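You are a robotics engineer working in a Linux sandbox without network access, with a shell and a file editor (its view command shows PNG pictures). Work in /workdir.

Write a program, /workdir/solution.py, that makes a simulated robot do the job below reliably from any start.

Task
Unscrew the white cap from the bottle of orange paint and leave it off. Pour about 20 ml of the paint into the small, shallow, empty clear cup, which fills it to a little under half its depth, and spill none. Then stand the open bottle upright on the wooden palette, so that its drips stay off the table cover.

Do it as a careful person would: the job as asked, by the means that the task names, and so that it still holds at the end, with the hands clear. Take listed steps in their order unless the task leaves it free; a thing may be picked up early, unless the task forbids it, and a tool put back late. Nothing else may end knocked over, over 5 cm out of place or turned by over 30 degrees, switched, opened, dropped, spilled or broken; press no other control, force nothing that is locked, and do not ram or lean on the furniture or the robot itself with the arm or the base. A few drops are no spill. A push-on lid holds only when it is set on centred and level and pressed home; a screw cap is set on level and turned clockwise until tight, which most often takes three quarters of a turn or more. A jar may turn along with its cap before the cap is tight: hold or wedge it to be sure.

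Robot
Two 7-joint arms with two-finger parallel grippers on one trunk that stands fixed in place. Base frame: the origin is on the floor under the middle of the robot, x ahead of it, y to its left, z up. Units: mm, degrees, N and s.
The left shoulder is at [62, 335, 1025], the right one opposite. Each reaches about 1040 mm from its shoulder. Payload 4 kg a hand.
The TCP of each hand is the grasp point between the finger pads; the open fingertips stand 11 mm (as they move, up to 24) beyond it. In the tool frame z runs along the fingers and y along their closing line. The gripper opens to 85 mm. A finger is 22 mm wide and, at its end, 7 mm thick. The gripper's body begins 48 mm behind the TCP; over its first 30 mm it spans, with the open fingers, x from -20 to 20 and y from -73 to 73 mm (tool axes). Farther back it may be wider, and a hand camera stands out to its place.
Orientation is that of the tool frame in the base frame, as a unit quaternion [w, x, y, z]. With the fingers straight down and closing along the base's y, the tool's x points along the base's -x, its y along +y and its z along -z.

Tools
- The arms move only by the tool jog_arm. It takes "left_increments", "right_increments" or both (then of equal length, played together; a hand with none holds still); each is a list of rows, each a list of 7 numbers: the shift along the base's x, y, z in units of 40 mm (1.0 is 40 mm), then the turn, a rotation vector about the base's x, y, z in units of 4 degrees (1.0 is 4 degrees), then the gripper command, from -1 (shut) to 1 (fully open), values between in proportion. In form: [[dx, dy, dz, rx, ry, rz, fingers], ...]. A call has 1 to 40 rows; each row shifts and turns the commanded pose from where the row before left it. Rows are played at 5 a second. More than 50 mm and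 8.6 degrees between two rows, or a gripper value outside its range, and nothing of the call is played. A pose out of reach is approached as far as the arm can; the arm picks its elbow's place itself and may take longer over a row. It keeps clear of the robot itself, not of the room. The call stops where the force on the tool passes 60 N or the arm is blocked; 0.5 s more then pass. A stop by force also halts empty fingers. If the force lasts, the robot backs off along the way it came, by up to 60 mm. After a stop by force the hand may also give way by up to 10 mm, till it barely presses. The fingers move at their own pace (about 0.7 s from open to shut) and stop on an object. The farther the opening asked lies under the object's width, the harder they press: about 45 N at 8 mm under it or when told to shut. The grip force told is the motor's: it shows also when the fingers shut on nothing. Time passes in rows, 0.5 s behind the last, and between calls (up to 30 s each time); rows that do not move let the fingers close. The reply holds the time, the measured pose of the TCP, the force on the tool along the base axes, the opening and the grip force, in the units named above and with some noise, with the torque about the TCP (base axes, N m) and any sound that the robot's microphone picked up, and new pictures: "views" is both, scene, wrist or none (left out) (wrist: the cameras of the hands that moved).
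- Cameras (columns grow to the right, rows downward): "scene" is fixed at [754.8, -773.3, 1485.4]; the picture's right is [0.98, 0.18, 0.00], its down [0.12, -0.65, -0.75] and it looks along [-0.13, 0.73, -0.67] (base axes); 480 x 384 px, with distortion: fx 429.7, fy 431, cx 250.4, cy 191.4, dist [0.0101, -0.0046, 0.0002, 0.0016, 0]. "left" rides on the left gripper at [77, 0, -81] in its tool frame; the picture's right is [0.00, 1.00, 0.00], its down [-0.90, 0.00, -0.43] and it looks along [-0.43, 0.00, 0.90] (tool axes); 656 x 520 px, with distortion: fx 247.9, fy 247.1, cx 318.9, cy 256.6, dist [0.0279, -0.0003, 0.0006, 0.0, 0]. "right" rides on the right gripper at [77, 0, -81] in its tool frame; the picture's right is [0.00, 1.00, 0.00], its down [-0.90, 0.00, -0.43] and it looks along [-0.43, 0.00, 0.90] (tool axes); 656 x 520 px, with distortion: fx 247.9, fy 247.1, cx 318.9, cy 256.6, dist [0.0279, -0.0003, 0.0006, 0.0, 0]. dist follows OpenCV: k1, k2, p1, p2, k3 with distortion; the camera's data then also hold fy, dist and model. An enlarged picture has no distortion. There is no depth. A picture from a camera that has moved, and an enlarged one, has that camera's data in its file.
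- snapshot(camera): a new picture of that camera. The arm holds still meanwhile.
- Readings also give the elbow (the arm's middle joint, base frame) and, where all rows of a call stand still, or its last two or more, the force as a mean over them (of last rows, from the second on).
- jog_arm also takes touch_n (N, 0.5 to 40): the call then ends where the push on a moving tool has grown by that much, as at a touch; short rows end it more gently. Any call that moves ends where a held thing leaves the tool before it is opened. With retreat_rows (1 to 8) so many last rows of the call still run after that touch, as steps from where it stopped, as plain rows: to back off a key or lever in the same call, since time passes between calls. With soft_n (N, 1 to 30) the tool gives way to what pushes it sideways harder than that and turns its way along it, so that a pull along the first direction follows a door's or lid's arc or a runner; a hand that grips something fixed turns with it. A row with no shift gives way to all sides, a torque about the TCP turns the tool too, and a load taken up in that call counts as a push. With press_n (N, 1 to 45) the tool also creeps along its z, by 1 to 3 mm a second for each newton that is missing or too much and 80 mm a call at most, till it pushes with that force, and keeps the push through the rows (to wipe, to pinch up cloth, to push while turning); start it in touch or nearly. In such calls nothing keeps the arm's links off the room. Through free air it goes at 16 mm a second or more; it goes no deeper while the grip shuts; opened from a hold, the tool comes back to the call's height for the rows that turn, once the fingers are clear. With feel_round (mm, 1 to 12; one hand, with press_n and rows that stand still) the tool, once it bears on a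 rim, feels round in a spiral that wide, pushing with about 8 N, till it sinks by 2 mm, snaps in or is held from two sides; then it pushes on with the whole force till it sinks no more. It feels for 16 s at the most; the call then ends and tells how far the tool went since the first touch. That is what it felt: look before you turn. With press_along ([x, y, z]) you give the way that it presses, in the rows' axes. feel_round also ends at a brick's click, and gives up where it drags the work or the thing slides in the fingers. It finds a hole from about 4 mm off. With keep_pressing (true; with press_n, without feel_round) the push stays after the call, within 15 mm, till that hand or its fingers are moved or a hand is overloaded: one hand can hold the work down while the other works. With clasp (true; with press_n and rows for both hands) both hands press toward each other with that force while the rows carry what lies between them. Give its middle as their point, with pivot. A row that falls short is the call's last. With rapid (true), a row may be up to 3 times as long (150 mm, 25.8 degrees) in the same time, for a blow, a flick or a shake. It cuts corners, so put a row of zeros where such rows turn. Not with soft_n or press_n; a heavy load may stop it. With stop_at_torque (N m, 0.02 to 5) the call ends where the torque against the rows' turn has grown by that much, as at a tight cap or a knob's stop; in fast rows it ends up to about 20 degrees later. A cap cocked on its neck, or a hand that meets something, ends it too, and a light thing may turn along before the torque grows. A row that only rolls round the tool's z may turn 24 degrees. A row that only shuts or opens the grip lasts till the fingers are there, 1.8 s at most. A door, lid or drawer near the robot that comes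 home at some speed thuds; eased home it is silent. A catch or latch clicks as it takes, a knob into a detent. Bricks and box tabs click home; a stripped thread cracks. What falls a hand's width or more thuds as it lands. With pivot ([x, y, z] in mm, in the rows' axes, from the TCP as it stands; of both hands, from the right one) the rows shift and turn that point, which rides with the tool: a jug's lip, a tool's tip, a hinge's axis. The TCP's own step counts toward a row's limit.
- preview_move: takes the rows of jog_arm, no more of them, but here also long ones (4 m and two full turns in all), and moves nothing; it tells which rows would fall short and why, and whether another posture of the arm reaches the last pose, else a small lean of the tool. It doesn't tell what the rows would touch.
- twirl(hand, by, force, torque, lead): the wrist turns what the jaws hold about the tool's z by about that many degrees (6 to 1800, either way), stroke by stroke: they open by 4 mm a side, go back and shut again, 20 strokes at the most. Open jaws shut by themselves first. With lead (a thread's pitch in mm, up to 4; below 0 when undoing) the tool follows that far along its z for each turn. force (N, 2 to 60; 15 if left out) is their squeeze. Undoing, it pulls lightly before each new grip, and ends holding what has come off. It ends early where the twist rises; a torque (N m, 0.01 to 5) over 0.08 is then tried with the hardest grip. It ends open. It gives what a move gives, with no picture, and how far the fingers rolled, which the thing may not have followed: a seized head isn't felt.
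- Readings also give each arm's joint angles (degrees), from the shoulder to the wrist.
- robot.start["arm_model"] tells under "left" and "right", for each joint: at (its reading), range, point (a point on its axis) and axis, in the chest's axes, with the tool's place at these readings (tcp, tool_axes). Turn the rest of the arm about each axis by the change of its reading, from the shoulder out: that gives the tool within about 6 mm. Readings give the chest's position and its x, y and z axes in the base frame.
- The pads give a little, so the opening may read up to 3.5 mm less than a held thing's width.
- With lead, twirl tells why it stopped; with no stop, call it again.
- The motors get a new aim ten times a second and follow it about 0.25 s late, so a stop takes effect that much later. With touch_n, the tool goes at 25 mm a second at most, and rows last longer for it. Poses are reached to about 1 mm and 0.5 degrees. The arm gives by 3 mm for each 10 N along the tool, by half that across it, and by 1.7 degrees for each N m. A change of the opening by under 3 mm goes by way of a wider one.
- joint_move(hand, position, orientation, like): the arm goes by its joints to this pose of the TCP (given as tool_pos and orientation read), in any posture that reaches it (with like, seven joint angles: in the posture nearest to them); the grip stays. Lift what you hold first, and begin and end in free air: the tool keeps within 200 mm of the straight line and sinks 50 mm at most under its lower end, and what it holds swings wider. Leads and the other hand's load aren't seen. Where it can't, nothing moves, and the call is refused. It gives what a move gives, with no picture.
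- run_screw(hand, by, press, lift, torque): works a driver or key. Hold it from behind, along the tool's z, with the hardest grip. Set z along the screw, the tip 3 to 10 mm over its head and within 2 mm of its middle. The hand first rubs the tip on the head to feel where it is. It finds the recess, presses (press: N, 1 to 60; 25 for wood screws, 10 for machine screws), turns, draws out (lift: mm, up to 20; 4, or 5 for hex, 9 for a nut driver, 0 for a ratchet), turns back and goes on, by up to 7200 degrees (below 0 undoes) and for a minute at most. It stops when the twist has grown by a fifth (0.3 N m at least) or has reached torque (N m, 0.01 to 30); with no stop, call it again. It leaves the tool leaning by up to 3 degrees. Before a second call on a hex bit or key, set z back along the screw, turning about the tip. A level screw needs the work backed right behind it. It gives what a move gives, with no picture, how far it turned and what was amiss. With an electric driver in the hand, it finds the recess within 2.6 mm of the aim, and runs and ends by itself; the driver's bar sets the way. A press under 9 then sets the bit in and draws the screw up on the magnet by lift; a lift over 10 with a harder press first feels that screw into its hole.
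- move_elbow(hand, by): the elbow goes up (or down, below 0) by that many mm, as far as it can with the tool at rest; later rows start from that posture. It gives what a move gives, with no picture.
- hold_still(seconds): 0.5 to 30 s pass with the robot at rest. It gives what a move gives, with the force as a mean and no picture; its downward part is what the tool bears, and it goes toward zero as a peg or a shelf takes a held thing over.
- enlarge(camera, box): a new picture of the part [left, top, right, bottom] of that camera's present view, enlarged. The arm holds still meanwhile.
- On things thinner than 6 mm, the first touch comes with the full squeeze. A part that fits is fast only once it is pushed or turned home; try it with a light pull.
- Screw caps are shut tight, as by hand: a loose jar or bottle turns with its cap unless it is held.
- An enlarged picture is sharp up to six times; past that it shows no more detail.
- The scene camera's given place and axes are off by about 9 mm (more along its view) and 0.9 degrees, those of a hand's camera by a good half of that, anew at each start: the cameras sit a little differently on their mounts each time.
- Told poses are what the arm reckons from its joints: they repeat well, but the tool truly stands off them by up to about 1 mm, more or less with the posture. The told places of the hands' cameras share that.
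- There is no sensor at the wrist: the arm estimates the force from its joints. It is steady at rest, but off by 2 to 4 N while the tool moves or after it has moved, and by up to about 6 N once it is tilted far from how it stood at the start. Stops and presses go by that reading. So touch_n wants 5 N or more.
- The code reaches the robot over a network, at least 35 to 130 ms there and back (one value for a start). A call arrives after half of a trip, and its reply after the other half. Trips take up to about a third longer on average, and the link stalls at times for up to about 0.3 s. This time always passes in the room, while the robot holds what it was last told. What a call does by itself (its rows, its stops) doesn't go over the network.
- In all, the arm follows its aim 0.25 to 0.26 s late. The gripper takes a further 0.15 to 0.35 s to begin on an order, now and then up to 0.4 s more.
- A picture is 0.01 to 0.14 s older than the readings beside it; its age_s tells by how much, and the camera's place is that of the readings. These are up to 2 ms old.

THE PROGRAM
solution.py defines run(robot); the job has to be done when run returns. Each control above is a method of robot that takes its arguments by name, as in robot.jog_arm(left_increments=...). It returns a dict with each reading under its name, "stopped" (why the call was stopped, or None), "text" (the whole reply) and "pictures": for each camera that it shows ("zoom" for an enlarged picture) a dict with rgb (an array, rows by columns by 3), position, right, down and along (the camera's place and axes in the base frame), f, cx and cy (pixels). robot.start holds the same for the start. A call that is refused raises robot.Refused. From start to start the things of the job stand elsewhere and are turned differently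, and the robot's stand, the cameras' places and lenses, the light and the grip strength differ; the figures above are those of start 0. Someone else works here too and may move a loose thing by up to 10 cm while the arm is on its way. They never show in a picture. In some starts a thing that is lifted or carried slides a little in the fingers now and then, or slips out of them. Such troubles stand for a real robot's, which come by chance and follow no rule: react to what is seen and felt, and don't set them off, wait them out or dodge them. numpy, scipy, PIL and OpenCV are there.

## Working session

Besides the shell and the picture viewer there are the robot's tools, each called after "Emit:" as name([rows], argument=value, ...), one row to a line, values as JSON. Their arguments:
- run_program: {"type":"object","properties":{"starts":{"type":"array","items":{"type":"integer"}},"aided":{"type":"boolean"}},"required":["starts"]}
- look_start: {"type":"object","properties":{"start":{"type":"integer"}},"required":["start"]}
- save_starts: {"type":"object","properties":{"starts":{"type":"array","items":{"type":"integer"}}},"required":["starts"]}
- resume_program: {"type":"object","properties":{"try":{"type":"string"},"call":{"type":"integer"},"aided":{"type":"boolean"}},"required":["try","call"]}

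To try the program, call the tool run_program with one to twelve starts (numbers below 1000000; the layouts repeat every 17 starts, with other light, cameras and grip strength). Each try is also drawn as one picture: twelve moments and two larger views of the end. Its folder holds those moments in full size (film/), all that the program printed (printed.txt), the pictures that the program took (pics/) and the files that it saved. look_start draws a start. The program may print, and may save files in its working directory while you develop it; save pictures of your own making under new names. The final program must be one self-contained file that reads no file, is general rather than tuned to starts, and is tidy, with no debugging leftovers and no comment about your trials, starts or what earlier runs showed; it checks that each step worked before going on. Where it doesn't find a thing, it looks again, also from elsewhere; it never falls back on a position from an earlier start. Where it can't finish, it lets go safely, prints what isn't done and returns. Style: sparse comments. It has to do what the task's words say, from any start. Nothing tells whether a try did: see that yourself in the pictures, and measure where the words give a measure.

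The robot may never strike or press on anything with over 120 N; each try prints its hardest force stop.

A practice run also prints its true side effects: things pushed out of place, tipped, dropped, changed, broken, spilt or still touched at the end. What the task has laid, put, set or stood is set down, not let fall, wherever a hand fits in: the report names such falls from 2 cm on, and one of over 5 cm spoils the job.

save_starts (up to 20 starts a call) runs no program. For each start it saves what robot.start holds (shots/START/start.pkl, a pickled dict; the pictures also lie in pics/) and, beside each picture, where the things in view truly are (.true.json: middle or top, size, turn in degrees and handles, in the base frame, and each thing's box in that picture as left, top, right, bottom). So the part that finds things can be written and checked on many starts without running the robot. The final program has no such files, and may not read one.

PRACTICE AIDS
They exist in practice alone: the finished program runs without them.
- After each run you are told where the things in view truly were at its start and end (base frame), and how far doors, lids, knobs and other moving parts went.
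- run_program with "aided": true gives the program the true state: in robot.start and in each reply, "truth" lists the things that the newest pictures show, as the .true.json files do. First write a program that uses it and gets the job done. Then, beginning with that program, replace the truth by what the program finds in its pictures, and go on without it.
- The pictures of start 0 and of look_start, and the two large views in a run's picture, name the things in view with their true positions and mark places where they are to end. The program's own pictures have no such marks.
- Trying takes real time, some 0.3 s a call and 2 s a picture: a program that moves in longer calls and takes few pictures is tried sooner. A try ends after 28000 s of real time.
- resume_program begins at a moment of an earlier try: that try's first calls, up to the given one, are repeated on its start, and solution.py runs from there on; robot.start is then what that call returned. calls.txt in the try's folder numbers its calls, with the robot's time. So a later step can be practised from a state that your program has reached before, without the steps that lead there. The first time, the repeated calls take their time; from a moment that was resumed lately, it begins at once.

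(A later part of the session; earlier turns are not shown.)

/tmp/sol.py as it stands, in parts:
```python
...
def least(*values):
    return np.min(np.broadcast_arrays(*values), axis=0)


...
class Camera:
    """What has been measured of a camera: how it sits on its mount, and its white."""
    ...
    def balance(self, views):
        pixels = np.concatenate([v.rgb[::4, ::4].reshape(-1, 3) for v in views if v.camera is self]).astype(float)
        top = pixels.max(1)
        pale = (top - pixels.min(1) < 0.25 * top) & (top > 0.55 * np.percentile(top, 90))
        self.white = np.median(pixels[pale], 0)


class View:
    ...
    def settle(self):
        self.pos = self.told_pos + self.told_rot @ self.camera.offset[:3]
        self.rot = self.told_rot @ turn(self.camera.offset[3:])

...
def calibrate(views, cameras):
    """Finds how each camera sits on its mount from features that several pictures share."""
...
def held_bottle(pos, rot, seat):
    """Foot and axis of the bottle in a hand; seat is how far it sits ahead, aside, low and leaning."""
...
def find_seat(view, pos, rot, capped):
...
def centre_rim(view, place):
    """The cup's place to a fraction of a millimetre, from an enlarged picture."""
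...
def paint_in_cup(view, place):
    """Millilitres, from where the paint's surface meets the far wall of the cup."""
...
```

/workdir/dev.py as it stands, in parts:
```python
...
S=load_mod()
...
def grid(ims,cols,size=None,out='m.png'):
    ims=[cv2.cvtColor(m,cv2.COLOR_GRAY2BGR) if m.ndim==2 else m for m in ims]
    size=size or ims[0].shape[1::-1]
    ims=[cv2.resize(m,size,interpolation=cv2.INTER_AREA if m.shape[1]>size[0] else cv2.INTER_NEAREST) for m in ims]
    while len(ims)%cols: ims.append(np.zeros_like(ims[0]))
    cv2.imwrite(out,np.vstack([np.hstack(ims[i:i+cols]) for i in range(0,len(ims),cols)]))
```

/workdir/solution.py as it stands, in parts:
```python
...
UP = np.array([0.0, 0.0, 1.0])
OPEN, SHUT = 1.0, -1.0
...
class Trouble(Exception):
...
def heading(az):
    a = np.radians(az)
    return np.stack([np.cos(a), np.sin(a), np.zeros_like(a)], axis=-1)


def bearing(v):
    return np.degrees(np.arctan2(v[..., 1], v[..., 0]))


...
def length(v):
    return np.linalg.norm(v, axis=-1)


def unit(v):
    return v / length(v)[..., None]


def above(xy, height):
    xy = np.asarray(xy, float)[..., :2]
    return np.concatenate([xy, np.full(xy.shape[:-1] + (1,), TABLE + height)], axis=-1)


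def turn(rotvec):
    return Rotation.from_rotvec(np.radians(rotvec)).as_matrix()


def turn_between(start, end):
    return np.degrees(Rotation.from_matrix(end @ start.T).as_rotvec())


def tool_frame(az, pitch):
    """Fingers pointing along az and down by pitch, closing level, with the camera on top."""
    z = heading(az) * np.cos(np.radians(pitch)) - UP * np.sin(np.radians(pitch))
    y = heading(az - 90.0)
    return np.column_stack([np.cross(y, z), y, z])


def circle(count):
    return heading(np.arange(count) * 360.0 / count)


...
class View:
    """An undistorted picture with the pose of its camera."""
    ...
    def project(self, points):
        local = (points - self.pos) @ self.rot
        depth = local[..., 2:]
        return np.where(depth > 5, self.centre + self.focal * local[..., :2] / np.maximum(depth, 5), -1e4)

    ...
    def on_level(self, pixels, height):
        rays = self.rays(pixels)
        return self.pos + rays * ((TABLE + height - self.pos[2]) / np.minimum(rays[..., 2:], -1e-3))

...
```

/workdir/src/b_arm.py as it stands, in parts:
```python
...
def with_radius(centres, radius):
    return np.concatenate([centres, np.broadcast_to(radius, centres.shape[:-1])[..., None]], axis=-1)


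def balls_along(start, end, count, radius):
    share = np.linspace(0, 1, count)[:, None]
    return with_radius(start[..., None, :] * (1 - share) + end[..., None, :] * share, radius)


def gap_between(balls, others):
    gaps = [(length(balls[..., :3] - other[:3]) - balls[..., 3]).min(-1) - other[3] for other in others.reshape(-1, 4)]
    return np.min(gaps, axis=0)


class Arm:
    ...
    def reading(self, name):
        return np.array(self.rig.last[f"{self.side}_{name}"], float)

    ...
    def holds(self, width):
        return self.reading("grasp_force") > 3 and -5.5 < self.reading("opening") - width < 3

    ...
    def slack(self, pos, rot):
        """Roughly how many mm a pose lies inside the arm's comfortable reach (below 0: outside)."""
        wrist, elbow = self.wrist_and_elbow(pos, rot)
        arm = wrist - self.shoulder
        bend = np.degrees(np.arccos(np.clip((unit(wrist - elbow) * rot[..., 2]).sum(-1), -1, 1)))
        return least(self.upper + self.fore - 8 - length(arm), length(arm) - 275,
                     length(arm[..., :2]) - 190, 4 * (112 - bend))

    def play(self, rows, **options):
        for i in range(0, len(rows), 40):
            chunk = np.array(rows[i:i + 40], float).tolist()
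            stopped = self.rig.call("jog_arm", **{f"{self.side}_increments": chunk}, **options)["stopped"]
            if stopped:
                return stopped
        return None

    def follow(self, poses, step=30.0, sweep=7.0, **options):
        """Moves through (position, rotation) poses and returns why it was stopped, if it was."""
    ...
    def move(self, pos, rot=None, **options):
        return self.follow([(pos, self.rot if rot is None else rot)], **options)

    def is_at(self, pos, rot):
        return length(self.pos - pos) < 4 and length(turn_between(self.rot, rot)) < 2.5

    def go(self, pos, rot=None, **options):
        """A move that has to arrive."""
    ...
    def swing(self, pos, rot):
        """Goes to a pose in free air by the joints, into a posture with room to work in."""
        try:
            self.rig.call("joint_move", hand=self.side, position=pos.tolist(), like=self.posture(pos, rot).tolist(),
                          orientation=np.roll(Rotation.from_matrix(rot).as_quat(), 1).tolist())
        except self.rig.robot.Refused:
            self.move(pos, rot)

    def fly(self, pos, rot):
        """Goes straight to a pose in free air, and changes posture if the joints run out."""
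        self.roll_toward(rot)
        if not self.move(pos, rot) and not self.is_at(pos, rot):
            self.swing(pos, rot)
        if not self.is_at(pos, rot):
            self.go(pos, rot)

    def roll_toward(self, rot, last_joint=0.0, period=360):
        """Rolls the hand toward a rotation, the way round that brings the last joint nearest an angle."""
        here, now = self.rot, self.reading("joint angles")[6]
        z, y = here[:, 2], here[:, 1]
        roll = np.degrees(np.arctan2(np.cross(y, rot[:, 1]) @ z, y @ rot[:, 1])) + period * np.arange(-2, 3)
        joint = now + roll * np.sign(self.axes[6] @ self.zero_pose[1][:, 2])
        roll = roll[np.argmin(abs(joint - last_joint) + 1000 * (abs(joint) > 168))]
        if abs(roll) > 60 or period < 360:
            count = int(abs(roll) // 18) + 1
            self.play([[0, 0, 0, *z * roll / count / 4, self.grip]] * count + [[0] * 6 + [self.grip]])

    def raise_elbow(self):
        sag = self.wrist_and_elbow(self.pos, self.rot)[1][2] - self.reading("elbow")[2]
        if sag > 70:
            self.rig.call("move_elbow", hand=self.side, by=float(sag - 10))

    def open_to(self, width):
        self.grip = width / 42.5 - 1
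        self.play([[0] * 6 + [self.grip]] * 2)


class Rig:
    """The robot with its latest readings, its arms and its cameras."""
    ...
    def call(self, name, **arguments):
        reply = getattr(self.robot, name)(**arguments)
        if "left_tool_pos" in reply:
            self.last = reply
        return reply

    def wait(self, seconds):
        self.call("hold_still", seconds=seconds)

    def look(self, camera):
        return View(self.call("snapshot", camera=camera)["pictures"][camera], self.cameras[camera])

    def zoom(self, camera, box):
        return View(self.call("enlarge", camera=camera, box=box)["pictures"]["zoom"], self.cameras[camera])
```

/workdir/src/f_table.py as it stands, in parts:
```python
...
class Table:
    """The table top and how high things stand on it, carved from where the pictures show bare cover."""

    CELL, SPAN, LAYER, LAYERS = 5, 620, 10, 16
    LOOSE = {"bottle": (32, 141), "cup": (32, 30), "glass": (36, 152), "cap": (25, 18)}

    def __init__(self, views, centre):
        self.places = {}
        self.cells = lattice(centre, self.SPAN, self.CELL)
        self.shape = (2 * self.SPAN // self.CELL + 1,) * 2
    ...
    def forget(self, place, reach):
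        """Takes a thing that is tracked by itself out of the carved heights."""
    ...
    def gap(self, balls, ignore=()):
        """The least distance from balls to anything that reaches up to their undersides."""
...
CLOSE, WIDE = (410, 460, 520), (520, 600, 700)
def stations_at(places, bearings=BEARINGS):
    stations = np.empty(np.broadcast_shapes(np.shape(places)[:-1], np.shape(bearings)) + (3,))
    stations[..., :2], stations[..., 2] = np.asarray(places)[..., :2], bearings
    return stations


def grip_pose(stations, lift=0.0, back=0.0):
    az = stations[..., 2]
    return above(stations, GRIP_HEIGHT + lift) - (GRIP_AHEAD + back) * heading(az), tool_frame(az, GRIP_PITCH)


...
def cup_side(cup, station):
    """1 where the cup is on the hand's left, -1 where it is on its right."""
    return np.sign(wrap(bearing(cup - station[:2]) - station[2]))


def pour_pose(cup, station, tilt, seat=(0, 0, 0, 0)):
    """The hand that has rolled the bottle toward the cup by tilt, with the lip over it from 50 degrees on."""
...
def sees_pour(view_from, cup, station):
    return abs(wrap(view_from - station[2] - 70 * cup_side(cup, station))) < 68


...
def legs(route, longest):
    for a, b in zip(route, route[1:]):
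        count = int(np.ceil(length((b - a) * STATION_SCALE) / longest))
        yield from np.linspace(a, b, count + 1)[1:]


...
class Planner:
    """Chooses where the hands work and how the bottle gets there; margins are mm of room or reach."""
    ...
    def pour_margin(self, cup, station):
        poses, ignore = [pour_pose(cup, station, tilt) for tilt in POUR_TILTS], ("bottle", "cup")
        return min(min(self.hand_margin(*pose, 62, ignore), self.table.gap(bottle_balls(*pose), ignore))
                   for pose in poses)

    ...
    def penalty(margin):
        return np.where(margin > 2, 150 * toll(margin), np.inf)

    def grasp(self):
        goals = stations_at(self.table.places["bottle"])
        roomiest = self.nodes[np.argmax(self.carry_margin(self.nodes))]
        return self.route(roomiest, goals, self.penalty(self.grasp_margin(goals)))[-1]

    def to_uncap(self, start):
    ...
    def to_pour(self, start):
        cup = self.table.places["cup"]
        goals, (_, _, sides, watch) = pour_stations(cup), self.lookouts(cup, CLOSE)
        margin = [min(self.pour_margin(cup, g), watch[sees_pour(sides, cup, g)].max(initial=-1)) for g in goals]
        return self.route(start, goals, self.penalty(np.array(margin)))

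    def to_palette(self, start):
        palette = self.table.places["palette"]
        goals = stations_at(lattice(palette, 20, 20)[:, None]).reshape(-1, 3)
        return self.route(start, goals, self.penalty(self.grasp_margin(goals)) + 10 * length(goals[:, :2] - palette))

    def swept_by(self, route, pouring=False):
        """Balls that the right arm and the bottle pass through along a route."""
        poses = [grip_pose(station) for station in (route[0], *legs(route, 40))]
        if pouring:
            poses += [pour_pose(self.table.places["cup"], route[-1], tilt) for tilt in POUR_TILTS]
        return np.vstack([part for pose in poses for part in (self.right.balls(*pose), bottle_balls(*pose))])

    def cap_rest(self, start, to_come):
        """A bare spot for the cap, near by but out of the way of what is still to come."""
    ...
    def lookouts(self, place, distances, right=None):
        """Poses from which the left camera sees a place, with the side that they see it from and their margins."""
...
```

View /workdir/m.png

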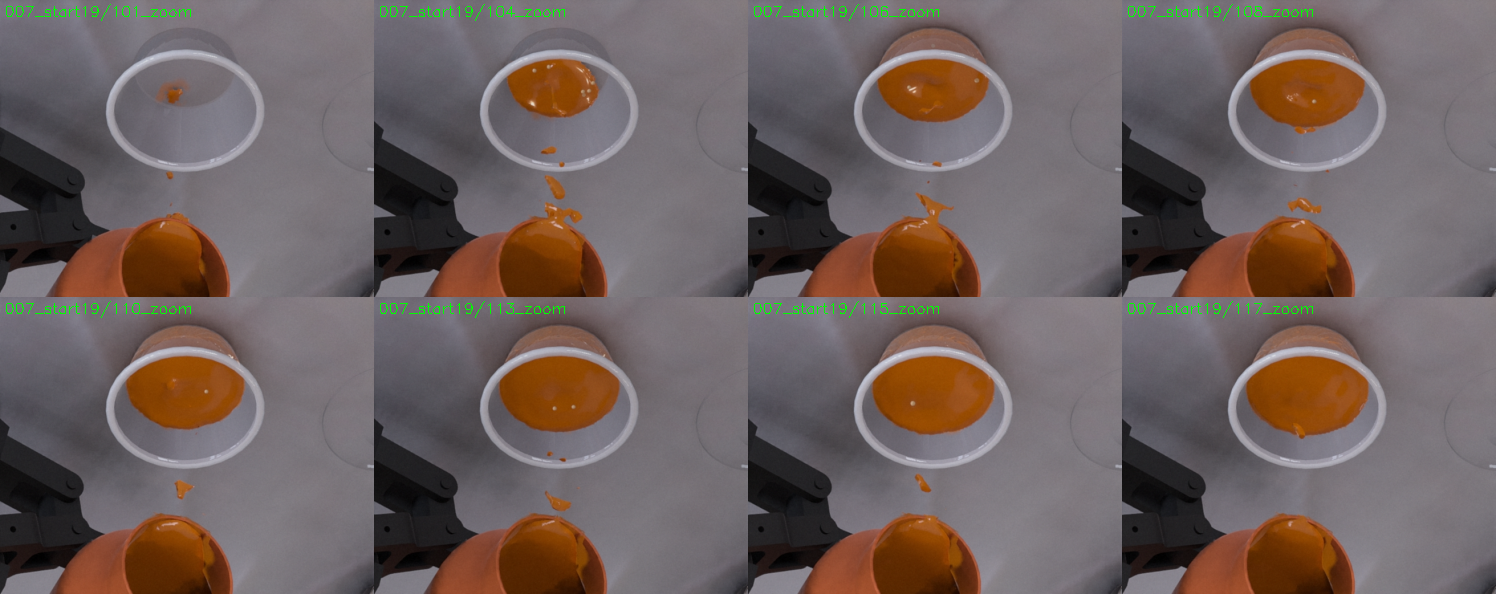

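```bash
cd /workdir && python3 - <<'EOF'
import re
p='src/f_table.py'; s=open(p).read()
s=s.replace('''        margin = [min(self.pour_margin(cup, g), watch[sees_pour(sides, cup, g)].max(initial=-1)) for g in goals]
        return self.route(start, goals, self.penalty(np.array(margin)))
''','''        margin = [min(self.pour_margin(cup, g), watch[sees_pour(sides, cup, g)].max(initial=-1)) for g in goals]
        hidden = np.array([cup_side(cup, g) < 0 for g in goals])
        return self.route(start, goals, self.penalty(np.array(margin)) + 1500 * hidden)
''')
s+='''
    def flight(self, arm, pos, rot):
        """Poses that take a hand through free air to a pose: straight, or bowed upward or toward the robot."""
        other = self.left if arm is self.right else self.right
        share = np.linspace(0, 1, 9)[1:, None]
        rots = turn(share * turn_between(arm.rot, rot)) @ arm.rot
        home = unit((pos + arm.pos) * [-1, -1, 0])
        bows = np.array([up * UP + back * home for up in (0, 70, 140) for back in (0, 100, -100, 200)])
        paths = arm.pos + share * (pos - arm.pos) + bows[:, None] * np.sin(np.pi * share)
        balls = arm.balls(paths, rots)
        margin = least(self.table.gap(balls), gap_between(balls, other.balls(other.pos, other.rot)),
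                       arm.slack(paths, rots) + 20)
        return list(zip(paths[np.argmax(np.minimum(margin[:, :-1].min(1), 40) - length(bows) / 20)], rots))
'''
open(p,'w').write(s)
EOF
cat > src/g_job.py <<'EOF'


# ---------------------------------------------------------------- the job

SURVEY = ((520, 90, 1130, 40, 64), (450, 170, 1010, 0, 40), (500, 330, 1090, -30, 54))


class Job:
    def __init__(self, robot):
        self.rig = Rig(robot)
        self.left, self.right = self.rig.left, self.rig.right
        self.table = self.planner = None
        self.station = None
        self.seat, self.seat_bias = np.zeros(4), np.zeros(4)
        self.capped = True

    # ---- looking

    def survey(self):
        rig = self.rig
        views = [View(rig.robot.start["pictures"][name], camera) for name, camera in rig.cameras.items()]
        focus = views[0].on_level(views[0].centre, 40)
        middle = (self.left.pos[1] + self.right.pos[1]) / 2
        for arm, side in ((self.left, 1), (self.right, -1)):
            for x, y, z, az, pitch in SURVEY:
                rot = tool_frame(bearing(focus - arm.shoulder) + side * az, pitch)
                pos = arm.within_reach(np.array([x, middle + side * y, z], float), rot)
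                arm.roll_toward(rot)
                arm.move(pos, rot)
                views.append(rig.look(arm.side))
            arm.swing(pos, rot)
            log("survey", arm)
        for camera in rig.cameras.values():
            camera.balance(views)
        calibrate(views, list(rig.cameras.values()))
        self.table = Table(views, focus)
        for name, (finder, enough, _) in FINDERS.items():
            place, quality = finder(views, focus, 450)
            log("found", name, place, quality)
            if quality > enough:
                self.table.places[name] = place
            elif name != "glass":
                raise Trouble(f"the {name} is not to be found")
        self.table.forget(self.table.places["bottle"], 62)
        self.table.forget(self.table.places["palette"], 168)
        self.planner = Planner(self.table, self.left, self.right)

    def sees(self, view, name):
        """Whether a thing's place is in a picture, with no arm or bottle in front of it."""
        target = above(self.table.places[name], 50 if name in ("bottle", "glass") else 15)
        pixel, way = view.project(target), view.pos - target
        sight = balls_along(target + 0.1 * way, view.pos - 130 * unit(way), 30, 12)
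        screens = [arm.balls(arm.pos, arm.rot) for arm in (self.left, self.right) if arm.side != view.camera.name]
        if name != "bottle":
            screens.append(with_radius(above(self.table.places["bottle"], np.array([30, 80, 125])), 34))
        return (pixel > 40).all() and (pixel < np.array(view.rgb.shape[1::-1]) - 40).all() \
            and gap_between(sight, np.vstack(screens)) > 0

    def has_moved(self, views, *names):
        """Finds things anew in the pictures that show their places, and tells whether any has moved."""
        moved = False
        for name in names:
            finder, enough, tolerance = FINDERS[name]
            clear = [view for view in views if name in self.table.places and self.sees(view, name)]
            if clear:
                place, quality = finder(clear, self.table.places[name], 115)
                shift = length(place - self.table.places[name])
                log("  relook", name, [v.camera.name for v in clear], place, quality, shift)
                if quality > enough and (shift > tolerance or name == "bottle"):
                    self.table.places[name] = place
                    moved |= shift > tolerance
        return moved

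    def fly(self, arm, pos, rot):
        arm.roll_toward(rot)
        if not arm.follow(self.planner.flight(arm, pos, rot)) and not arm.is_at(pos, rot):
            log("swing", arm, pos)
            arm.swing(pos, rot)
        if not arm.is_at(pos, rot):
            arm.go(pos, rot)
        log("fly", arm)

    def watch(self, place, distances, swept, station=None):
        """Takes the left camera to where it sees a place and is out of the right arm's way."""
        pos, rot, side, margin = self.planner.lookouts(place, distances, swept)
        if station is not None:
            margin = np.where(sees_pour(side, place, station), margin, margin - 100)
        best = np.argmax(np.minimum(margin, 45) + margin / 4 - length(pos - self.left.pos) / 30)
        log("watch", margin[best])
        if not self.left.is_at(pos[best], rot[best]):
            self.fly(self.left, pos[best], rot[best])

    # ---- the bottle in the right hand

    def take_bottle(self):
        places, right = self.table.places, self.right
        for _ in range(5):
            if self.station is None:
                station = self.planner.grasp()
                self.watch(places["bottle"], CLOSE, np.vstack([right.balls(*grip_pose(station, *stage)) for stage in APPROACH]))
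                self.fly(right, *grip_pose(station, *APPROACH[0]))
                self.station = station
                stages = APPROACH[1:]
            else:
                stages = APPROACH[2:]
            for stage in stages:
                if self.has_moved([self.rig.look("left"), self.rig.look("right")], "bottle", "cup", "glass"):
                    break
                self.station = stations_at(places["bottle"], self.station[2])
                stopped = right.move(*grip_pose(self.station, *stage), step=20)
                log("approach", right, stopped)
                if stopped:
                    break
            else:
                if self.close_on_bottle():
                    return
            self.withdraw()
        raise Trouble("the bottle could not be gripped")

    def close_on_bottle(self):
        self.right.open_to(0)
        seat, quality = find_seat(self.rig.look("right"), self.right.pos, self.right.rot, self.capped)
        log("closed", self.right, seat, quality)
        if not self.right.holds(2 * BOTTLE_RADIUS) or abs(seat[0]) > 9:
            return False
        self.seat = seat * [1, 0, 0, 0]
        self.seat_bias = seat - self.seat
        return True

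    def release(self):
        """Opens the hand and backs it off the bottle."""
        self.right.open_to(85)
        az = self.station[2]
        back = (above(self.station, 0) - self.right.pos) @ heading(az)
        if back < 70:
            self.right.go(self.right.pos - (74 - back) * heading(az), step=20)

    def withdraw(self):
        self.release()
        self.right.go(above(self.right.pos, GRIP_HEIGHT + APPROACH[0][0]))
        self.station = None

    def is_seated(self):
        """Measures how the bottle sits in the hand, and tells whether that is still good."""
        seat, quality = find_seat(self.rig.look("right"), self.right.pos, self.right.rot, self.capped)
        self.seat = seat - self.seat_bias
        log("  seat", self.seat, quality, self.right)
        return self.right.holds(2 * BOTTLE_RADIUS) and (abs(self.seat) < [10, 5, 6, 6]).all()

    def set_down(self, floor=0.0):
        """Lowers the bottle till it stands."""
        pos, rot = grip_pose(self.station, floor + self.seat[2])
        self.right.move(pos + 4 * UP, rot, step=8)
        stopped = self.right.move(pos - 1.5 * UP, rot, step=3, touch_n=7)
        self.table.places["bottle"] = held_bottle(self.right.pos, self.right.rot, self.seat)[0][:2]
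        log("set down", self.right, stopped)

    def take_anew(self):
        self.set_down(self.floor())
        self.release()
        self.take_bottle()

    def floor(self):
        return PALETTE_THICKNESS * (length(self.station[:2] - self.table.places["palette"]) < 130)

    def carry(self, plan, watch):
        """Carries the bottle leg by leg, and plans anew after a slip or when something has moved."""
        for _ in range(10):
            route = plan(self.station)
            log("route", route)
            watch(route)
            for station in [route[0], *legs(route, 85)]:
                if self.has_moved([self.rig.look("left")], "cup", "glass", "palette"):
                    break
                self.right.go(*grip_pose(station, CARRY_HEIGHT), step=20)
                self.station, self.table.places["bottle"] = station, station[:2]
                self.right.raise_elbow()
                if not self.is_seated():
                    self.take_anew()
                    break
            else:
                if not self.has_moved([self.rig.look("left")], "cup", "glass", "palette"):
                    return
        raise Trouble("the bottle could not be carried to its place")

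    # ---- the three steps

    def uncap(self):
        left, planner = self.left, self.planner
        if length(planner.to_uncap(self.station)[-1] - self.station) > 1:
            self.carry(planner.to_uncap, lambda route: self.watch(route[-1], CLOSE, planner.swept_by(route)))
            self.set_down()
        place = self.table.places["bottle"] = held_bottle(self.right.pos, self.right.rot, self.seat)[0][:2]
        self.fly(left, above(place, FLY_HEIGHT), tool_frame(bearing(above(place, 0) - left.shoulder), 90.0))
        left.roll_toward(tool_frame(self.station[2], 90.0), 100, 180)
        for _ in range(3):
            left.open_to(68)
            left.go(above(place, CAP_GRIP_HEIGHT + 30))
            left.go(above(place, CAP_GRIP_HEIGHT), step=10)
            log("at cap", left)
            reply = self.rig.call("twirl", hand="left", by=-360, force=40, lead=-3, torque=2)
            log("twirl", left, reply["stopped"])
            if left.holds(CAP_WIDTH):
                left.grip = SHUT
                stopped = left.move(left.pos + 18 * UP, step=5, touch_n=10)
                log("lift", left, stopped)
                if not stopped and left.holds(CAP_WIDTH):
                    self.capped = False
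                    break
        else:
            raise Trouble("the cap would not come off")
        self.put_cap_down()

    def put_cap_down(self):
        left, planner = self.left, self.planner
        to_pour = planner.to_pour(self.station)
        to_come = np.vstack([planner.swept_by(to_pour, True), planner.swept_by(planner.to_palette(to_pour[-1]))])
        pos, rot = planner.cap_rest(self.station, to_come)
        left.go(above(left.pos, FLY_HEIGHT))
        self.fly(left, above(pos, FLY_HEIGHT), rot)
        left.go(pos + 8 * UP, rot)
        stopped = left.move(pos - 3 * UP, rot, step=3, touch_n=6)
        log("cap down", left, stopped)
        left.open_to(70)
        self.table.places["cap"] = pos[:2]
        left.go(above(pos, FLY_HEIGHT), rot)
        left.open_to(85)

    def cup_picture(self):
        corners = self.eye.project(above(self.table.places["cup"], 25) + 55 * circle(16))
        return self.rig.zoom("left", np.r_[corners.min(0), corners.max(0)].round().astype(int).tolist())

    def roll(self, start, end, sweep=4.0):
        tilts = np.linspace(start, end, int(abs(end - start) // 8) + 2)[1:]
        poses = [pour_pose(self.table.places["cup"], self.station, tilt, self.seat) for tilt in tilts]
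        stopped = self.right.follow(poses, step=20, sweep=sweep)
        if stopped or not self.right.is_at(*poses[-1]):
            log("roll", self.right, stopped, poses[-1][0])

    def pour(self):
        places, planner = self.table.places, self.planner
        self.carry(planner.to_pour, lambda route: self.watch(places["cup"], CLOSE, planner.swept_by(route, True), route[-1]))
        self.eye = self.rig.look("left")
        places["cup"], quality = centre_rim(self.cup_picture(), places["cup"])
        log("rim", places["cup"], quality)
        tilt = 0
        for goal in (25, 50):
            self.roll(tilt, goal)
            tilt = goal
            self.is_seated()
        volume, rate, then = 0.0, 0.0, 0.0
        while volume + 0.8 * rate < WANTED and tilt < 110:
            step = 0 if rate > 0.9 else 0.4 if volume > 1 else 1 if tilt > 72 else 4
            self.roll(tilt, tilt + step)
            tilt += step
            now = self.rig.last["time"]
            seen = paint_in_cup(self.cup_picture(), places["cup"])
            rate, volume, then = (seen - volume) / (now - then), seen, now
            log("pour", now, tilt, volume, rate)
        self.roll(tilt, tilt - 16, 8)
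        for _ in range(3):
            log("after", self.rig.last["time"], paint_in_cup(self.cup_picture(), places["cup"]))
            self.rig.wait(1)
        self.is_seated()
        self.roll(tilt - 16, 0)
        log("poured", paint_in_cup(self.cup_picture(), places["cup"]))

    def stand_on_palette(self):
        places, planner = self.table.places, self.planner
        self.carry(planner.to_palette, lambda route: self.watch(places["palette"], WIDE, planner.swept_by(route)))
        self.set_down(PALETTE_THICKNESS)
        self.withdraw()
        self.has_moved([self.rig.look("left"), self.rig.look("right")], "bottle", "palette")


APPROACH = ((150, 70), (0, 70), (0, 35), (0, 0))


def log(*things):
    def show(t):
        if isinstance(t, Arm):
            return (f"[{t.side[0]} t={t.rig.last['time']:.0f} p={t.pos.round(0)} j={t.reading('joint angles').round(0)} F={t.reading('force').round(0)} "
                    f"op={t.reading('opening')} ez={t.reading('elbow')[2]:.0f}]")
        return f"{t:.2f}" if isinstance(t, (float, np.floating)) else str(np.round(t, 1).tolist()) if isinstance(t, np.ndarray) else str(t)[:150]
    np.set_printoptions(suppress=True, linewidth=200)
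    open("log.txt", "a").write(" ".join(map(show, things)) + "\n")


def run(robot):
    job = Job(robot)
    try:
        job.survey()
        job.take_bottle()
        job.uncap()
        job.pour()
        job.stand_on_palette()
    except Trouble as trouble:
        print("Not done:", trouble)
EOF
python3 - <<'EOF'
p='/workdir/src/b_arm.py'; s=open(p).read()
a=s.index('    def fly(self'); b=s.index('    def roll_toward')
s=s[:a]+s[b:]
s=s.replace('''    def play(self''','''    def within_reach(self, pos, rot):
        """The nearest position toward or away from the shoulder that has some slack."""
        line = pos + np.outer(sorted(range(-300, 301, 10), key=abs), unit((pos - self.hand * rot[:, 2] - self.shoulder) * [1, 1, 0]))
        return line[np.argmax(self.slack(line, rot) > 10)]

    def play(self''')
open(p,'w').write(s)
EOF
cat > build.sh <<'EOF'
cd /workdir && cat src/[a-y]_*.py > solution.py && python3 -m pyflakes solution.py 2>/dev/null; python3 -c "import ast;ast.parse(open('/workdir/solution.py').read())" && wc -l solution.py
EOF
sh build.sh; (python3 t13.py 0 9 > /tmp/a.txt &  python3 t13.py 9 17 > /tmp/b.txt; wait); cat /tmp/a.txt /tmp/b.txt
```

```text
1142 solution.py
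17 2.2s nodes 39141 grasp [880. -79.  10.] 45 uncap [587.7  11.1  10. ] 43 pour 0.0 78s1/18 pal [ 754. -315.  -20.] 95/18 cap [407.7 167.1] watch [ 599.9  187.1 1035.4] 53 [ 672.5  -45.5 1086.6] 52
1 1.9s nodes 34165 grasp [826.  27.  30.] 70 uncap [590.9  18.5  30. ] 38 pour 30.0 55s1/18 pal [ 806. -255.   10.] 87/18 cap [458.9 174.5] watch [ 430.7  197.3 1037.7] 37 [ 627.6   34.6 1044.5] 58
2 1.8s nodes 34005 grasp [689. -62.  60.] 90 uncap [589.8  13.   60. ] 63 pour 40.0 38s1/18 pal [ 806. -255.   10.] 90/18 cap [421.8 169. ] watch [ 396.8  348.6 1035.4] 52 [ 603.6  -27.1 1083.9] 59
3 1.9s nodes 34164 grasp [655. -54.  60.] 69 uncap [588.3  16.9  60. ] 57 pour 30.0 44s1/18 pal [ 774. -308.    0.] 62/18 cap [432.3 172.9] watch [ 399.   346.7 1035.4] 52 [ 630.9  -38.9 1083.9] 58
4 1.9s nodes 34168 grasp [588.  94.  20.] 41 uncap [590.6  60.9  20. ] 48 pour 20.0 87s1/18 pal [ 806. -255.   10.] 94/18 cap [566.6 444.9] watch [ 291.3  395.3 1035.4] 52 [ 602.9  -27.8 1083.9] 59
5 1.8s nodes 32086 grasp [751.   0.  30.] 57 uncap [598.3  37.7  30. ] 51 pour -30.0 75s1/18 pal [ 841. -290.  -20.] 80/18 cap [478.3 169.7] watch [ 669.1  143.  1035.4] 51 [ 639.6  -61.2 1083.9] 59
6 2.0s nodes 38655 grasp [ 654. -121.   60.] 69 uncap [560.  -28.4  60. ] 66 pour 40.0 35s1/18 pal [ 771. -290.   20.] 55/18 cap [428.  127.6] watch [ 365.2   98.1 1035.4] 50 [ 607.9    8.5 1044.5] 58
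24 2.1s nodes 44336 grasp [ 480. -342.   50.] 80 uncap [ 430.1 -192.9   70. ] 38 pour -10.0 49s1/18 pal [ 460. -750.  -10.] 40/18 cap [ 550.1 -108.9] watch [ 513.1 -318.1 1035.4] 56 [ 445.2 -409.9 1044.5] 58
8 1.8s nodes 34146 grasp [835. -47.  10.] 71 uncap [574.9  -5.9  10. ] 41 pour -10.0 38s1/18 pal [ 756. -262.  -10.] 75/18 cap [454.9 174.1] watch [ 517.8  299.8 1083.9] 47 [ 589.    34.3 1044.5] 58
9 2.0s nodes 32422 grasp [ 933. -105.  -10.] 43 uncap [540.2 -54.2 -10. ] 44 pour -30.0 41s1/18 pal [ 841. -290.  -30.] 93/18 cap [480.2 161.8] watch [ 593.3  299.  1083.9] 45 [ 664.4    0.7 1044.5] 58
10 2.6s nodes 51828 grasp [ 554. -512.   40.] 82 uncap [ 362.8 -212.7   80. ] 49 pour -50.0 21s1/18 pal [ 366. -702.   30.] 25/18 cap [482.8 -92.7] watch [ 565.3   29.8 1035.4] 46 [ 164.9 -427.7 1044.5] 58
11 2.2s nodes 47530 grasp [ 648. -546.   20.] 62 uncap [ 423.2 -201.1   70. ] 31 pour 20.0 46s1/18 pal [ 422. -689.   30.] 42/18 cap [ 543.2 -117.1] watch [ 401.5 -192.2 1035.4] 56 [ 309.7 -367.9 1044.5] 60
12 2.2s nodes 47264 grasp [ 682. -449.   50.] 28 uncap [ 408.7 -192.1   70. ] 29 pour 40.0 70s1/18 pal [ 440. -700.   30.] 43/18 cap [528.7 -96.1] watch [ 384.5 -153.1 1035.4] 56 [ 323.3 -380.5 1044.5] 60
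13 1.7s nodes 32077 grasp [757.   2.  50.] 82 uncap [555.3 -58.7  50. ] 43 pour 20.0 55s1/18 pal [ 818. -332.    0.] 83/18 cap [471.3 121.3] watch [ 460.6  272.4 1035.4] 52 [ 627.7  -93.9 1083.9] 58
14 1.8s nodes 40335 grasp [800. -54.  60.] 51 uncap [616.9  50.3  60. ] 50 pour 70.0 69s1/18 pal [ 600. -189.   80.] 44/18 cap [376.9 146.3] watch [ 383.7  281.7 1035.4] 52 [ 421.7   58.1 1083.9] 59
32 1.7s nodes 27773 grasp [718. 112.  80.] 45 uncap [623.6  77.1  80. ] 35 pour 0.0 71s1/18 pal [ 819. -276.    0.] 76/18 cap [503.6 209.1] watch [ 673.9  260.8 1035.4] 52 [ 661.2  -15.3 1083.9] 58
16 1.8s nodes 34226 grasp [691. -71.  40.] 68 uncap [581.  -30.1  40. ] 39 pour 30.0 63s1/18 pal [ 806. -255.   10.] 90/18 cap [449.  149.9] watch [ 406.   279.  1037.7] 49 [ 603.5  -27.3 1083.9] 59
```

```bash
cd /workdir && python3 - <<'EOF'
p='src/g_job.py'; s=open(p).read()
a=s.index('APPROACH = (('); b=s.index('def run(robot)')
s=s[:a]+s[b:]
s=s.replace("(500, 330, 1090, -30, 54))\n","(500, 330, 1090, -30, 54))\nAPPROACH = ((150, 70), (0, 70), (0, 35), (0, 0))\n")
open(p,'w').write(s)
open('src/y_log.py','w').write('''

RIG = []
_init, _call = Rig.__init__, Rig.call
def _new_init(self, robot):
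    _init(self, robot)
    self.truth, self.count = {}, 0
    RIG[:] = [self]
def _new_call(self, name, **arguments):
    reply = _call(self, name, **arguments)
    self.count += 1
    for t in (reply.get("truth") or []) if reply.get("pictures") else []:
        self.truth[t["name"]] = t
    if reply.get("stopped"):
        log("STOP", name, reply["stopped"])
    return reply
Rig.__init__, Rig.call = _new_init, _new_call


def log(*things):
    def show(t):
        if isinstance(t, Arm):
            return (f"[{t.side[0]} t={t.rig.last['time']:.0f} p={t.pos.round(0)} j={t.reading('joint angles').round(0)} F={t.reading('force').round(0)} "
                    f"op={t.reading('opening')} ez={t.reading('elbow')[2]:.0f}]")
        return f"{t:.2f}" if isinstance(t, (float, np.floating)) else str(np.round(t, 1).tolist()) if isinstance(t, np.ndarray) else str(t)[:200]
    np.set_printoptions(suppress=True, linewidth=200)
    names = {"bottle": "paint bottle", "cup": "portion cup", "glass": "white wine glass", "palette": "paint palette"}
    key = "bottle" if things[0].strip() in ("seat", "closed", "set down") else "cup" if things[0] == "rim" else things[1] if things[0].strip() in ("relook", "found") else None
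    t = RIG[0].truth.get(names.get(key))
    tail = f" TRUE {t['centre']} {t['tilt']}" if t else ""
    open("log.txt", "a").write(f"{RIG[0].count} " + " ".join(map(show, things)) + tail + "\\n")
''')
EOF
sh build.sh
```

```text
1161 solution.py
```

Emit:
run_program(starts=[2], aided=true)

```text
start 2: the program ran to its end; ended at 118 s after 64 calls; force stops 0; side effects: bottle orange is still touched; picture: runs/012_start2/film.png
truly, at the start (base frame, mm): paint bottle middle [689.0, -62.0, 829.0], turned 130.0 degrees; portion cup middle [565.0, 138.0, 775.0], turned 127.0 degrees; paint palette middle [806.0, -255.0, 762.0], turned 135.0 degrees; white wine glass middle [627.0, 213.0, 835.0], turned 135.0 degrees; round brush middle [501.0, 326.0, 828.0], turned -45.0 degrees; small rinse cup middle [524.0, 303.0, 790.0], turned 135.0 degrees; bottle cap middle [689.0, -62.0, 892.0], turned 130.0 degrees
truly, at the end (base frame, mm): 
truly, parts that move: easel arm turns from 26 (shut) to 100 (open) degrees: 63 at the start, 63 to 63 on the way, 63 at the end
Not done: the right hand did not get where it should: out of reach
```

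```bash
cd /workdir && cat runs/012_start2/log.txt; ls runs/012_start2/pics | tail
```

```text
8 survey [l t=16 p=[ 500.  292. 1090.] j=[-18.  14.   2.  94. -38.  76. 100.] F=[ 2.  0. -4.] op=85.2 ez=1434]
16 survey [r t=36 p=[ 500. -369. 1090.] j=[-27.  12.   2.  95. -38.  74.  98.] F=[ 1.  1. -0.] op=85.2 ez=1436]
16 found bottle [690.4, -60.8] 0.52 TRUE [689.0, -62.0, 829.0] 0
16 found cup [566.0, 138.8] 0.12 TRUE [565.0, 138.0, 775.0] 0
16 found glass [628.6, 213.7] 0.11 TRUE [627.0, 213.0, 835.0] 0
16 found palette [806.0, -257.6] 1.00 TRUE [806.0, -255.0, 762.0] 0
16 watch 47.08
17 fly [l t=48 p=[ 532.  240. 1044.] j=[-21.  18.  -2. 109. -60.  61. 116.] F=[ 0. -3. -3.] op=85.2 ez=1426]
18 fly [r t=52 p=[ 642. -118.  984.] j=[ -17.   48.  -19.  118. -123.   64.  175.] F=[-2.  0.  0.] op=85.2 ez=1308]
20   relook bottle ['left', 'right'] [691.0, -57.1] 0.60 3.78 TRUE [689.0, -62.0, 829.0] 0
20   relook cup ['left', 'right'] [563.5, 143.1] 0.13 4.99 TRUE [565.0, 138.0, 775.0] 0
20   relook glass ['left', 'right'] [630.3, 215.1] 0.09 2.18 TRUE [627.0, 213.0, 835.0] 0
21 approach [r t=55 p=[ 643. -112.  834.] j=[   4.   69.    9.  113. -130.   91.  176.] F=[-3.  2.  1.] op=85.2 ez=1177] None
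23   relook bottle ['left', 'right'] [691.0, -57.6] 0.89 0.53 TRUE [689.0, -62.0, 829.0] 0
23   relook cup ['left', 'right'] [566.1, 137.2] 0.14 1.58 TRUE [565.0, 138.0, 775.0] 0
23   relook glass ['left', 'right'] [630.8, 215.0] 0.08 2.47 TRUE [627.0, 213.0, 835.0] 0
24 approach [r t=56 p=[666. -88. 834.] j=[  11.   69.   14.  109. -136.   91.  168.] F=[-0.  1. -1.] op=85.2 ez=1175] None
26   relook bottle ['left', 'right'] [691.3, -57.2] 0.83 0.49 TRUE [689.0, -62.0, 829.0] 0
26   relook cup ['left', 'right'] [566.1, 137.1] 0.14 1.64 TRUE [565.0, 138.0, 775.0] 0
26   relook glass ['left', 'right'] [630.9, 214.8] 0.08 2.54 TRUE [627.0, 213.0, 835.0] 0
27 approach [r t=58 p=[689. -60. 835.] j=[  14.   69.   13.  104. -139.   87.  166.] F=[-1.  1. -0.] op=85.2 ez=1173] None
29 closed [r t=60 p=[689. -60. 835.] j=[  14.   69.   13.  104. -139.   87.  166.] F=[-0.  1. -0.] op=61.2 ez=1173] [-2.3, -0.4, 0.5, -0.3] 0.53 TRUE [689.0, -61.0, 829.0] 0
29 route [[691.3, -57.2, 50.0], [590.1, 15.9, 50.0]]
29 watch 50.83
30 fly [l t=63 p=[ 503.  271. 1036.] j=[-22.  19.  -0. 103. -48.  69. 114.] F=[ 3.  0. -3.] op=85.2 ez=1423]
31   relook cup ['left'] [566.3, 137.2] 0.14 1.63 TRUE [565.0, 138.0, 775.0] 0
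31   relook glass ['left'] [628.5, 213.1] 0.11 0.64 TRUE [627.0, 213.0, 835.0] 0
33   seat [-2.0, 0.0, -0.3, 0.6] 0.55 [r t=64 p=[688. -61. 849.] j=[  14.   67.   13.  106. -138.   86.  166.] F=[-2.  2. -2.] op=61.2 ez=1187] TRUE [689.0, -62.0, 843.0] 1
34   relook cup ['left'] [566.2, 137.2] 0.14 1.60 TRUE [565.0, 138.0, 775.0] 0
34   relook glass ['left'] [628.2, 212.9] 0.12 0.89 TRUE [627.0, 213.0, 835.0] 0
36   seat [-2.0, 0.3, -0.2, 0.0] 0.54 [r t=66 p=[639. -24. 850.] j=[  24.   67.   18.  114. -146.   93.  167.] F=[-1.  1. -1.] op=61.2 ez=1186] TRUE [639.0, -24.0, 845.0] 1
37   relook cup ['left'] [566.2, 137.0] 0.14 1.77 TRUE [565.0, 138.0, 775.0] 0
37   relook glass ['left'] [627.9, 212.8] 0.13 1.14 TRUE [627.0, 213.0, 835.0] 0
37   relook palette ['left'] [832.3, -270.4] 0.76 29.22 TRUE [806.0, -255.0, 762.0] 0
39   seat [-2.0, -0.1, -0.1, 0.0] 0.52 [r t=68 p=[587.  13. 850.] j=[  29.   67.   14.  121. -152.   97.  172.] F=[-0.  1. -2.] op=61.2 ez=1187] TRUE [588.0, 12.0, 844.0] 0
40   relook cup ['left'] [565.8, 137.0] 0.15 1.74 TRUE [565.0, 138.0, 775.0] 0
40   relook glass ['left'] [628.2, 212.9] 0.12 0.95 TRUE [627.0, 213.0, 835.0] 0
40   relook palette ['left'] [806.7, -255.9] 0.99 1.83 TRUE [806.0, -255.0, 762.0] 0
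42 set down [r t=70 p=[588.  13. 835.] j=[  29.   69.   14.  120. -154.   98.  173.] F=[-1. -1.  4.] op=61.2 ez=1171] None TRUE [588.0, 12.0, 844.0] 0
43 fly [l t=74 p=[ 590.   15. 1000.] j=[34. 46. 11. 46. -8. 89.  5.] F=[ 1.  0. -2.] op=85.2 ez=1316]
47 at cap [l t=81 p=[590.  15. 906.] j=[ 14.  54. -42.  57.  34.  79.  81.] F=[ 2. -0. -4.] op=68.4 ez=1272]
48 STOP twirl it has come off its thread and is still held
48 twirl [l t=92 p=[590.  11. 915.] j=[  39.   49.   20.   57.  -16.   76. -162.] F=[ 1.  0. -2.] op=48.4 ez=1300] it has come off its thread and is still held
49 lift [l t=94 p=[591.  11. 933.] j=[  39.   48.   20.   55.  -16.   79. -162.] F=[ 2. -1. -2.] op=48.4 ez=1304] None
52 fly [l t=103 p=[ 433.  195. 1000.] j=[-21.  25. -58.  97.  22.  71. -21.] F=[ 2. -1. -2.] op=48.4 ez=1409]
54 STOP jog_arm stopped in row 5 (left hand): the force on the tool changed by as much as was asked; the commanded pose now lies on the row's line, as far along as the tool got
54 cap down [l t=107 p=[433. 195. 783.] j=[ -7.  42. -39. 115.  43.  38. -40.] F=[-0. -2.  0.] op=48.4 ez=1338] stopped in row 5 (left hand): the force on the tool changed by as much as was asked; the commanded pose now lies on the row's line, as far along as the tool got
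57 route [[590.1, 15.9, 50.0], [607.0, 67.7, 30.0]]
57 watch 52.08
58 fly [l t=115 p=[ 397.  349. 1034.] j=[-105.   46. -104.  122.   12.   43.   52.] F=[ 1. -2. -4.] op=85.2 ez=1323]
59   relook cup ['left'] [567.1, 136.9] 0.14 2.15 TRUE [565.0, 138.0, 775.0] 0
59   relook glass ['left'] [628.6, 213.3] 0.11 0.44 TRUE [627.0, 213.0, 835.0] 0
61   seat [-2.3, -0.1, 0.8, 1.6] 0.56 [r t=116 p=[587.  13. 850.] j=[  29.   67.   14.  121. -152.   97.  172.] F=[-2.  1. -4.] op=61.2 ez=1186] TRUE [588.0, 12.0, 844.0] 0
62   relook cup ['left'] [566.8, 136.8] 0.13 2.11 TRUE [565.0, 138.0, 775.0] 0
62   relook glass ['left'] [628.9, 213.2] 0.11 0.61 TRUE [627.0, 213.0, 835.0] 0
048_right.json
048_right.png
049_left.json
049_left.png
074_left.json
074_left.png
076_right.json
076_right.png
077_left.json
077_left.png
```

View /workdir/runs/012_start2/film.png

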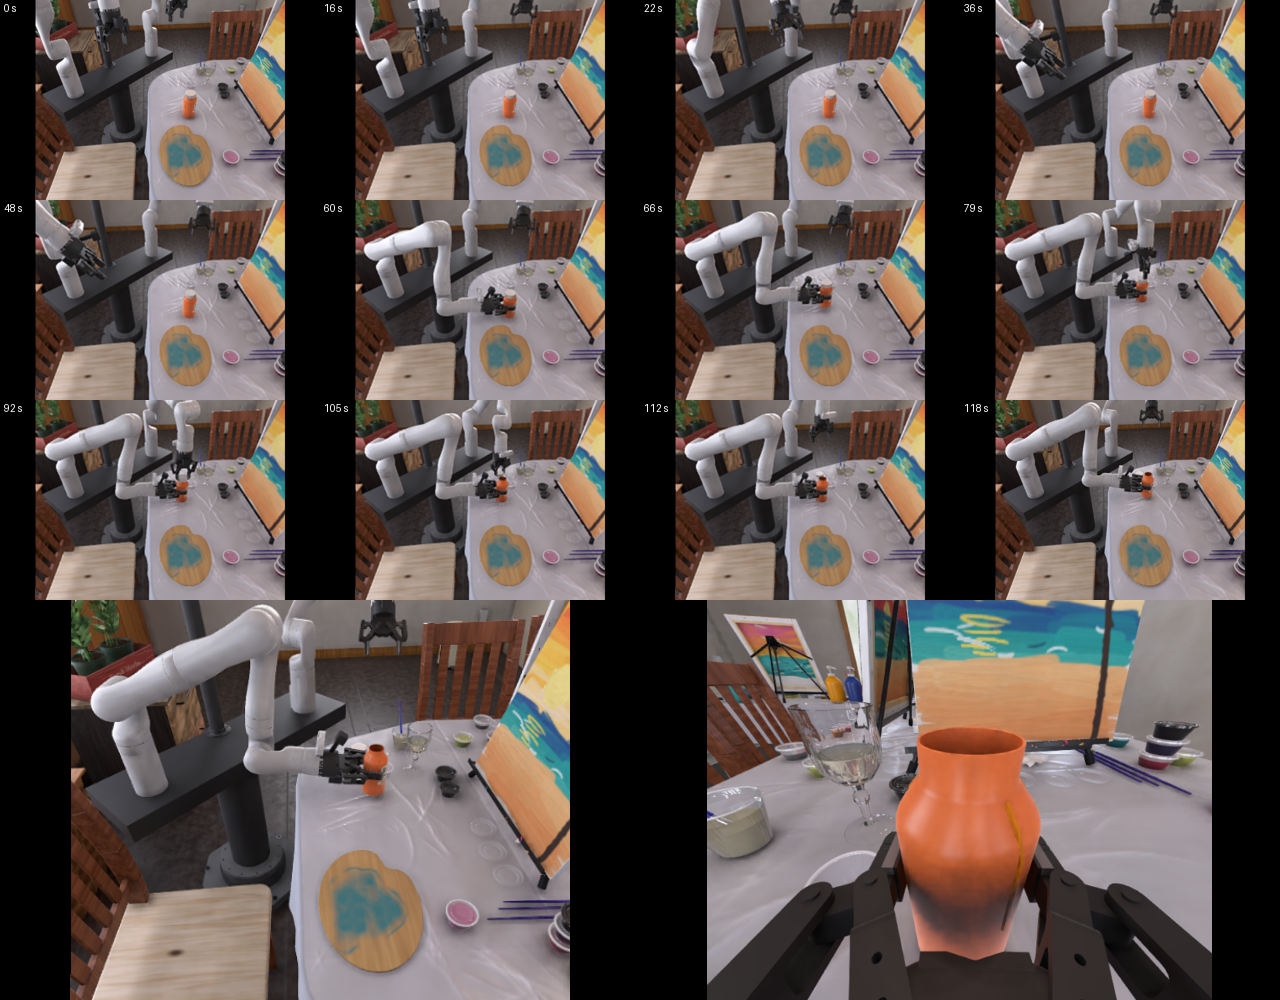

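```bash
cd /workdir && ls runs/012_start2/pics | grep png | tr '\n' ' '; cat runs/012_start2/pics/076_right.json; cat >> dev.py <<'EOF'
import json
def picture(f):
    p=json.load(open(f[:-4]+'.json')); p['rgb']=cv2.imread(f)[...,::-1].copy(); return p
def load_run(d):
    files=sorted(glob.glob(d+'/pics/*.png'))
    cams={n:S.Camera(n) for n in ('scene','left','right')}
    name=lambda f:f.split('_')[-1][:-4]
    views={os.path.basename(f)[:-4]:S.View(picture(f),cams.get(name(f),cams['left'])) for f in files}
    sv=list(views.values())[:9]
    for c in cams.values(): c.balance(sv)
    if os.path.exists(d+'/off.pkl'):
        for n,o in pickle.load(open(d+'/off.pkl','rb')).items(): cams[n].offset=o
    else:
        S.calibrate(sv,list(cams.values())); pickle.dump({n:c.offset for n,c in cams.items()},open(d+'/off.pkl','wb'))
    for v in views.values(): v.settle()
    return views,cams
EOF
```

```text
000_left.png 000_right.png 000_scene.png 004_left.png 006_left.png 008_left.png 014_right.png 016_right.png 019_right.png 025_left.png 026_right.png 029_left.png 030_right.png 032_left.png 033_right.png 037_right.png 039_left.png 041_right.png 042_left.png 045_right.png 046_left.png 048_right.png 049_left.png 074_left.png 076_right.png 077_left.png {"position": [540.1, -44.2, 935.0], "right": [0.7673, -0.6411, -0.0027], "down": [-0.3348, -0.397, -0.8545], "along": [0.5468, 0.6567, -0.5193], "f": 247.9, "cx": 318.9, "cy": 256.6, "fy": 247.1, "dist": [0.0279, -0.0003, 0.0006, 0.0, 0], "model": "radial", "age_s": 0.036}
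```

```bash
cd /workdir && cat > t15.py <<'EOF'
from dev import *
V,cams=load_run('runs/012_start2')
def sil(view,shape,foot,axis):
    radius,height,slope=shape.T
    out,up=np.cos(np.radians(slope)),np.sin(np.radians(slope))
    eye=view.pos-foot; rise=eye@axis; toward=eye-rise*axis
    cos=(radius-up*(rise-height)/np.maximum(out,1e-3))/S.length(toward); sin=np.sqrt(np.maximum(1-cos**2,0)); toward=S.unit(toward)
    P=[]
    for side in(-1,1):
        radial=cos[:,None]*toward+side*sin[:,None]*np.cross(axis,toward)
        P.append(view.project(foot+radius[:,None]*radial+height[:,None]*axis)[sin>0])
    return np.vstack(P)
if __name__=='__main__':
  ims=[]
  for k,foot,sh in (('025_left',(689,-62,760),S.BODY),('030_right',(689,-62,760),S.BODY),('033_right',(689,-62,760),S.BODY),('076_right',(588,12,775),np.vstack([S.BODY,S.NECK])),('077_left',(588,12,775),np.vstack([S.BODY,S.NECK])),('008_left',(689,-62,760),S.BODY)):
    v=V[k]; P=sil(v,sh,np.array(foot,float),S.UP)
    c=(P.min(0)+P.max(0))/2; r=(P.max(0)-P.min(0)).max()*0.65; z=500/(2*r)
    M=np.array([[z,0,250-z*c[0]],[0,z,250-z*c[1]]]); m=cv2.warpAffine(v.rgb[...,::-1].copy(),M,(500,500),flags=cv2.INTER_CUBIC)
    for p in P@M[:,:2].T+M[:,2]: cv2.circle(m,tuple(p.round().astype(int)),1,(0,255,0),-1)
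    ims.append(m)
  grid(ims,3)
EOF
python3 t15.py
```

```text
(no output)
```

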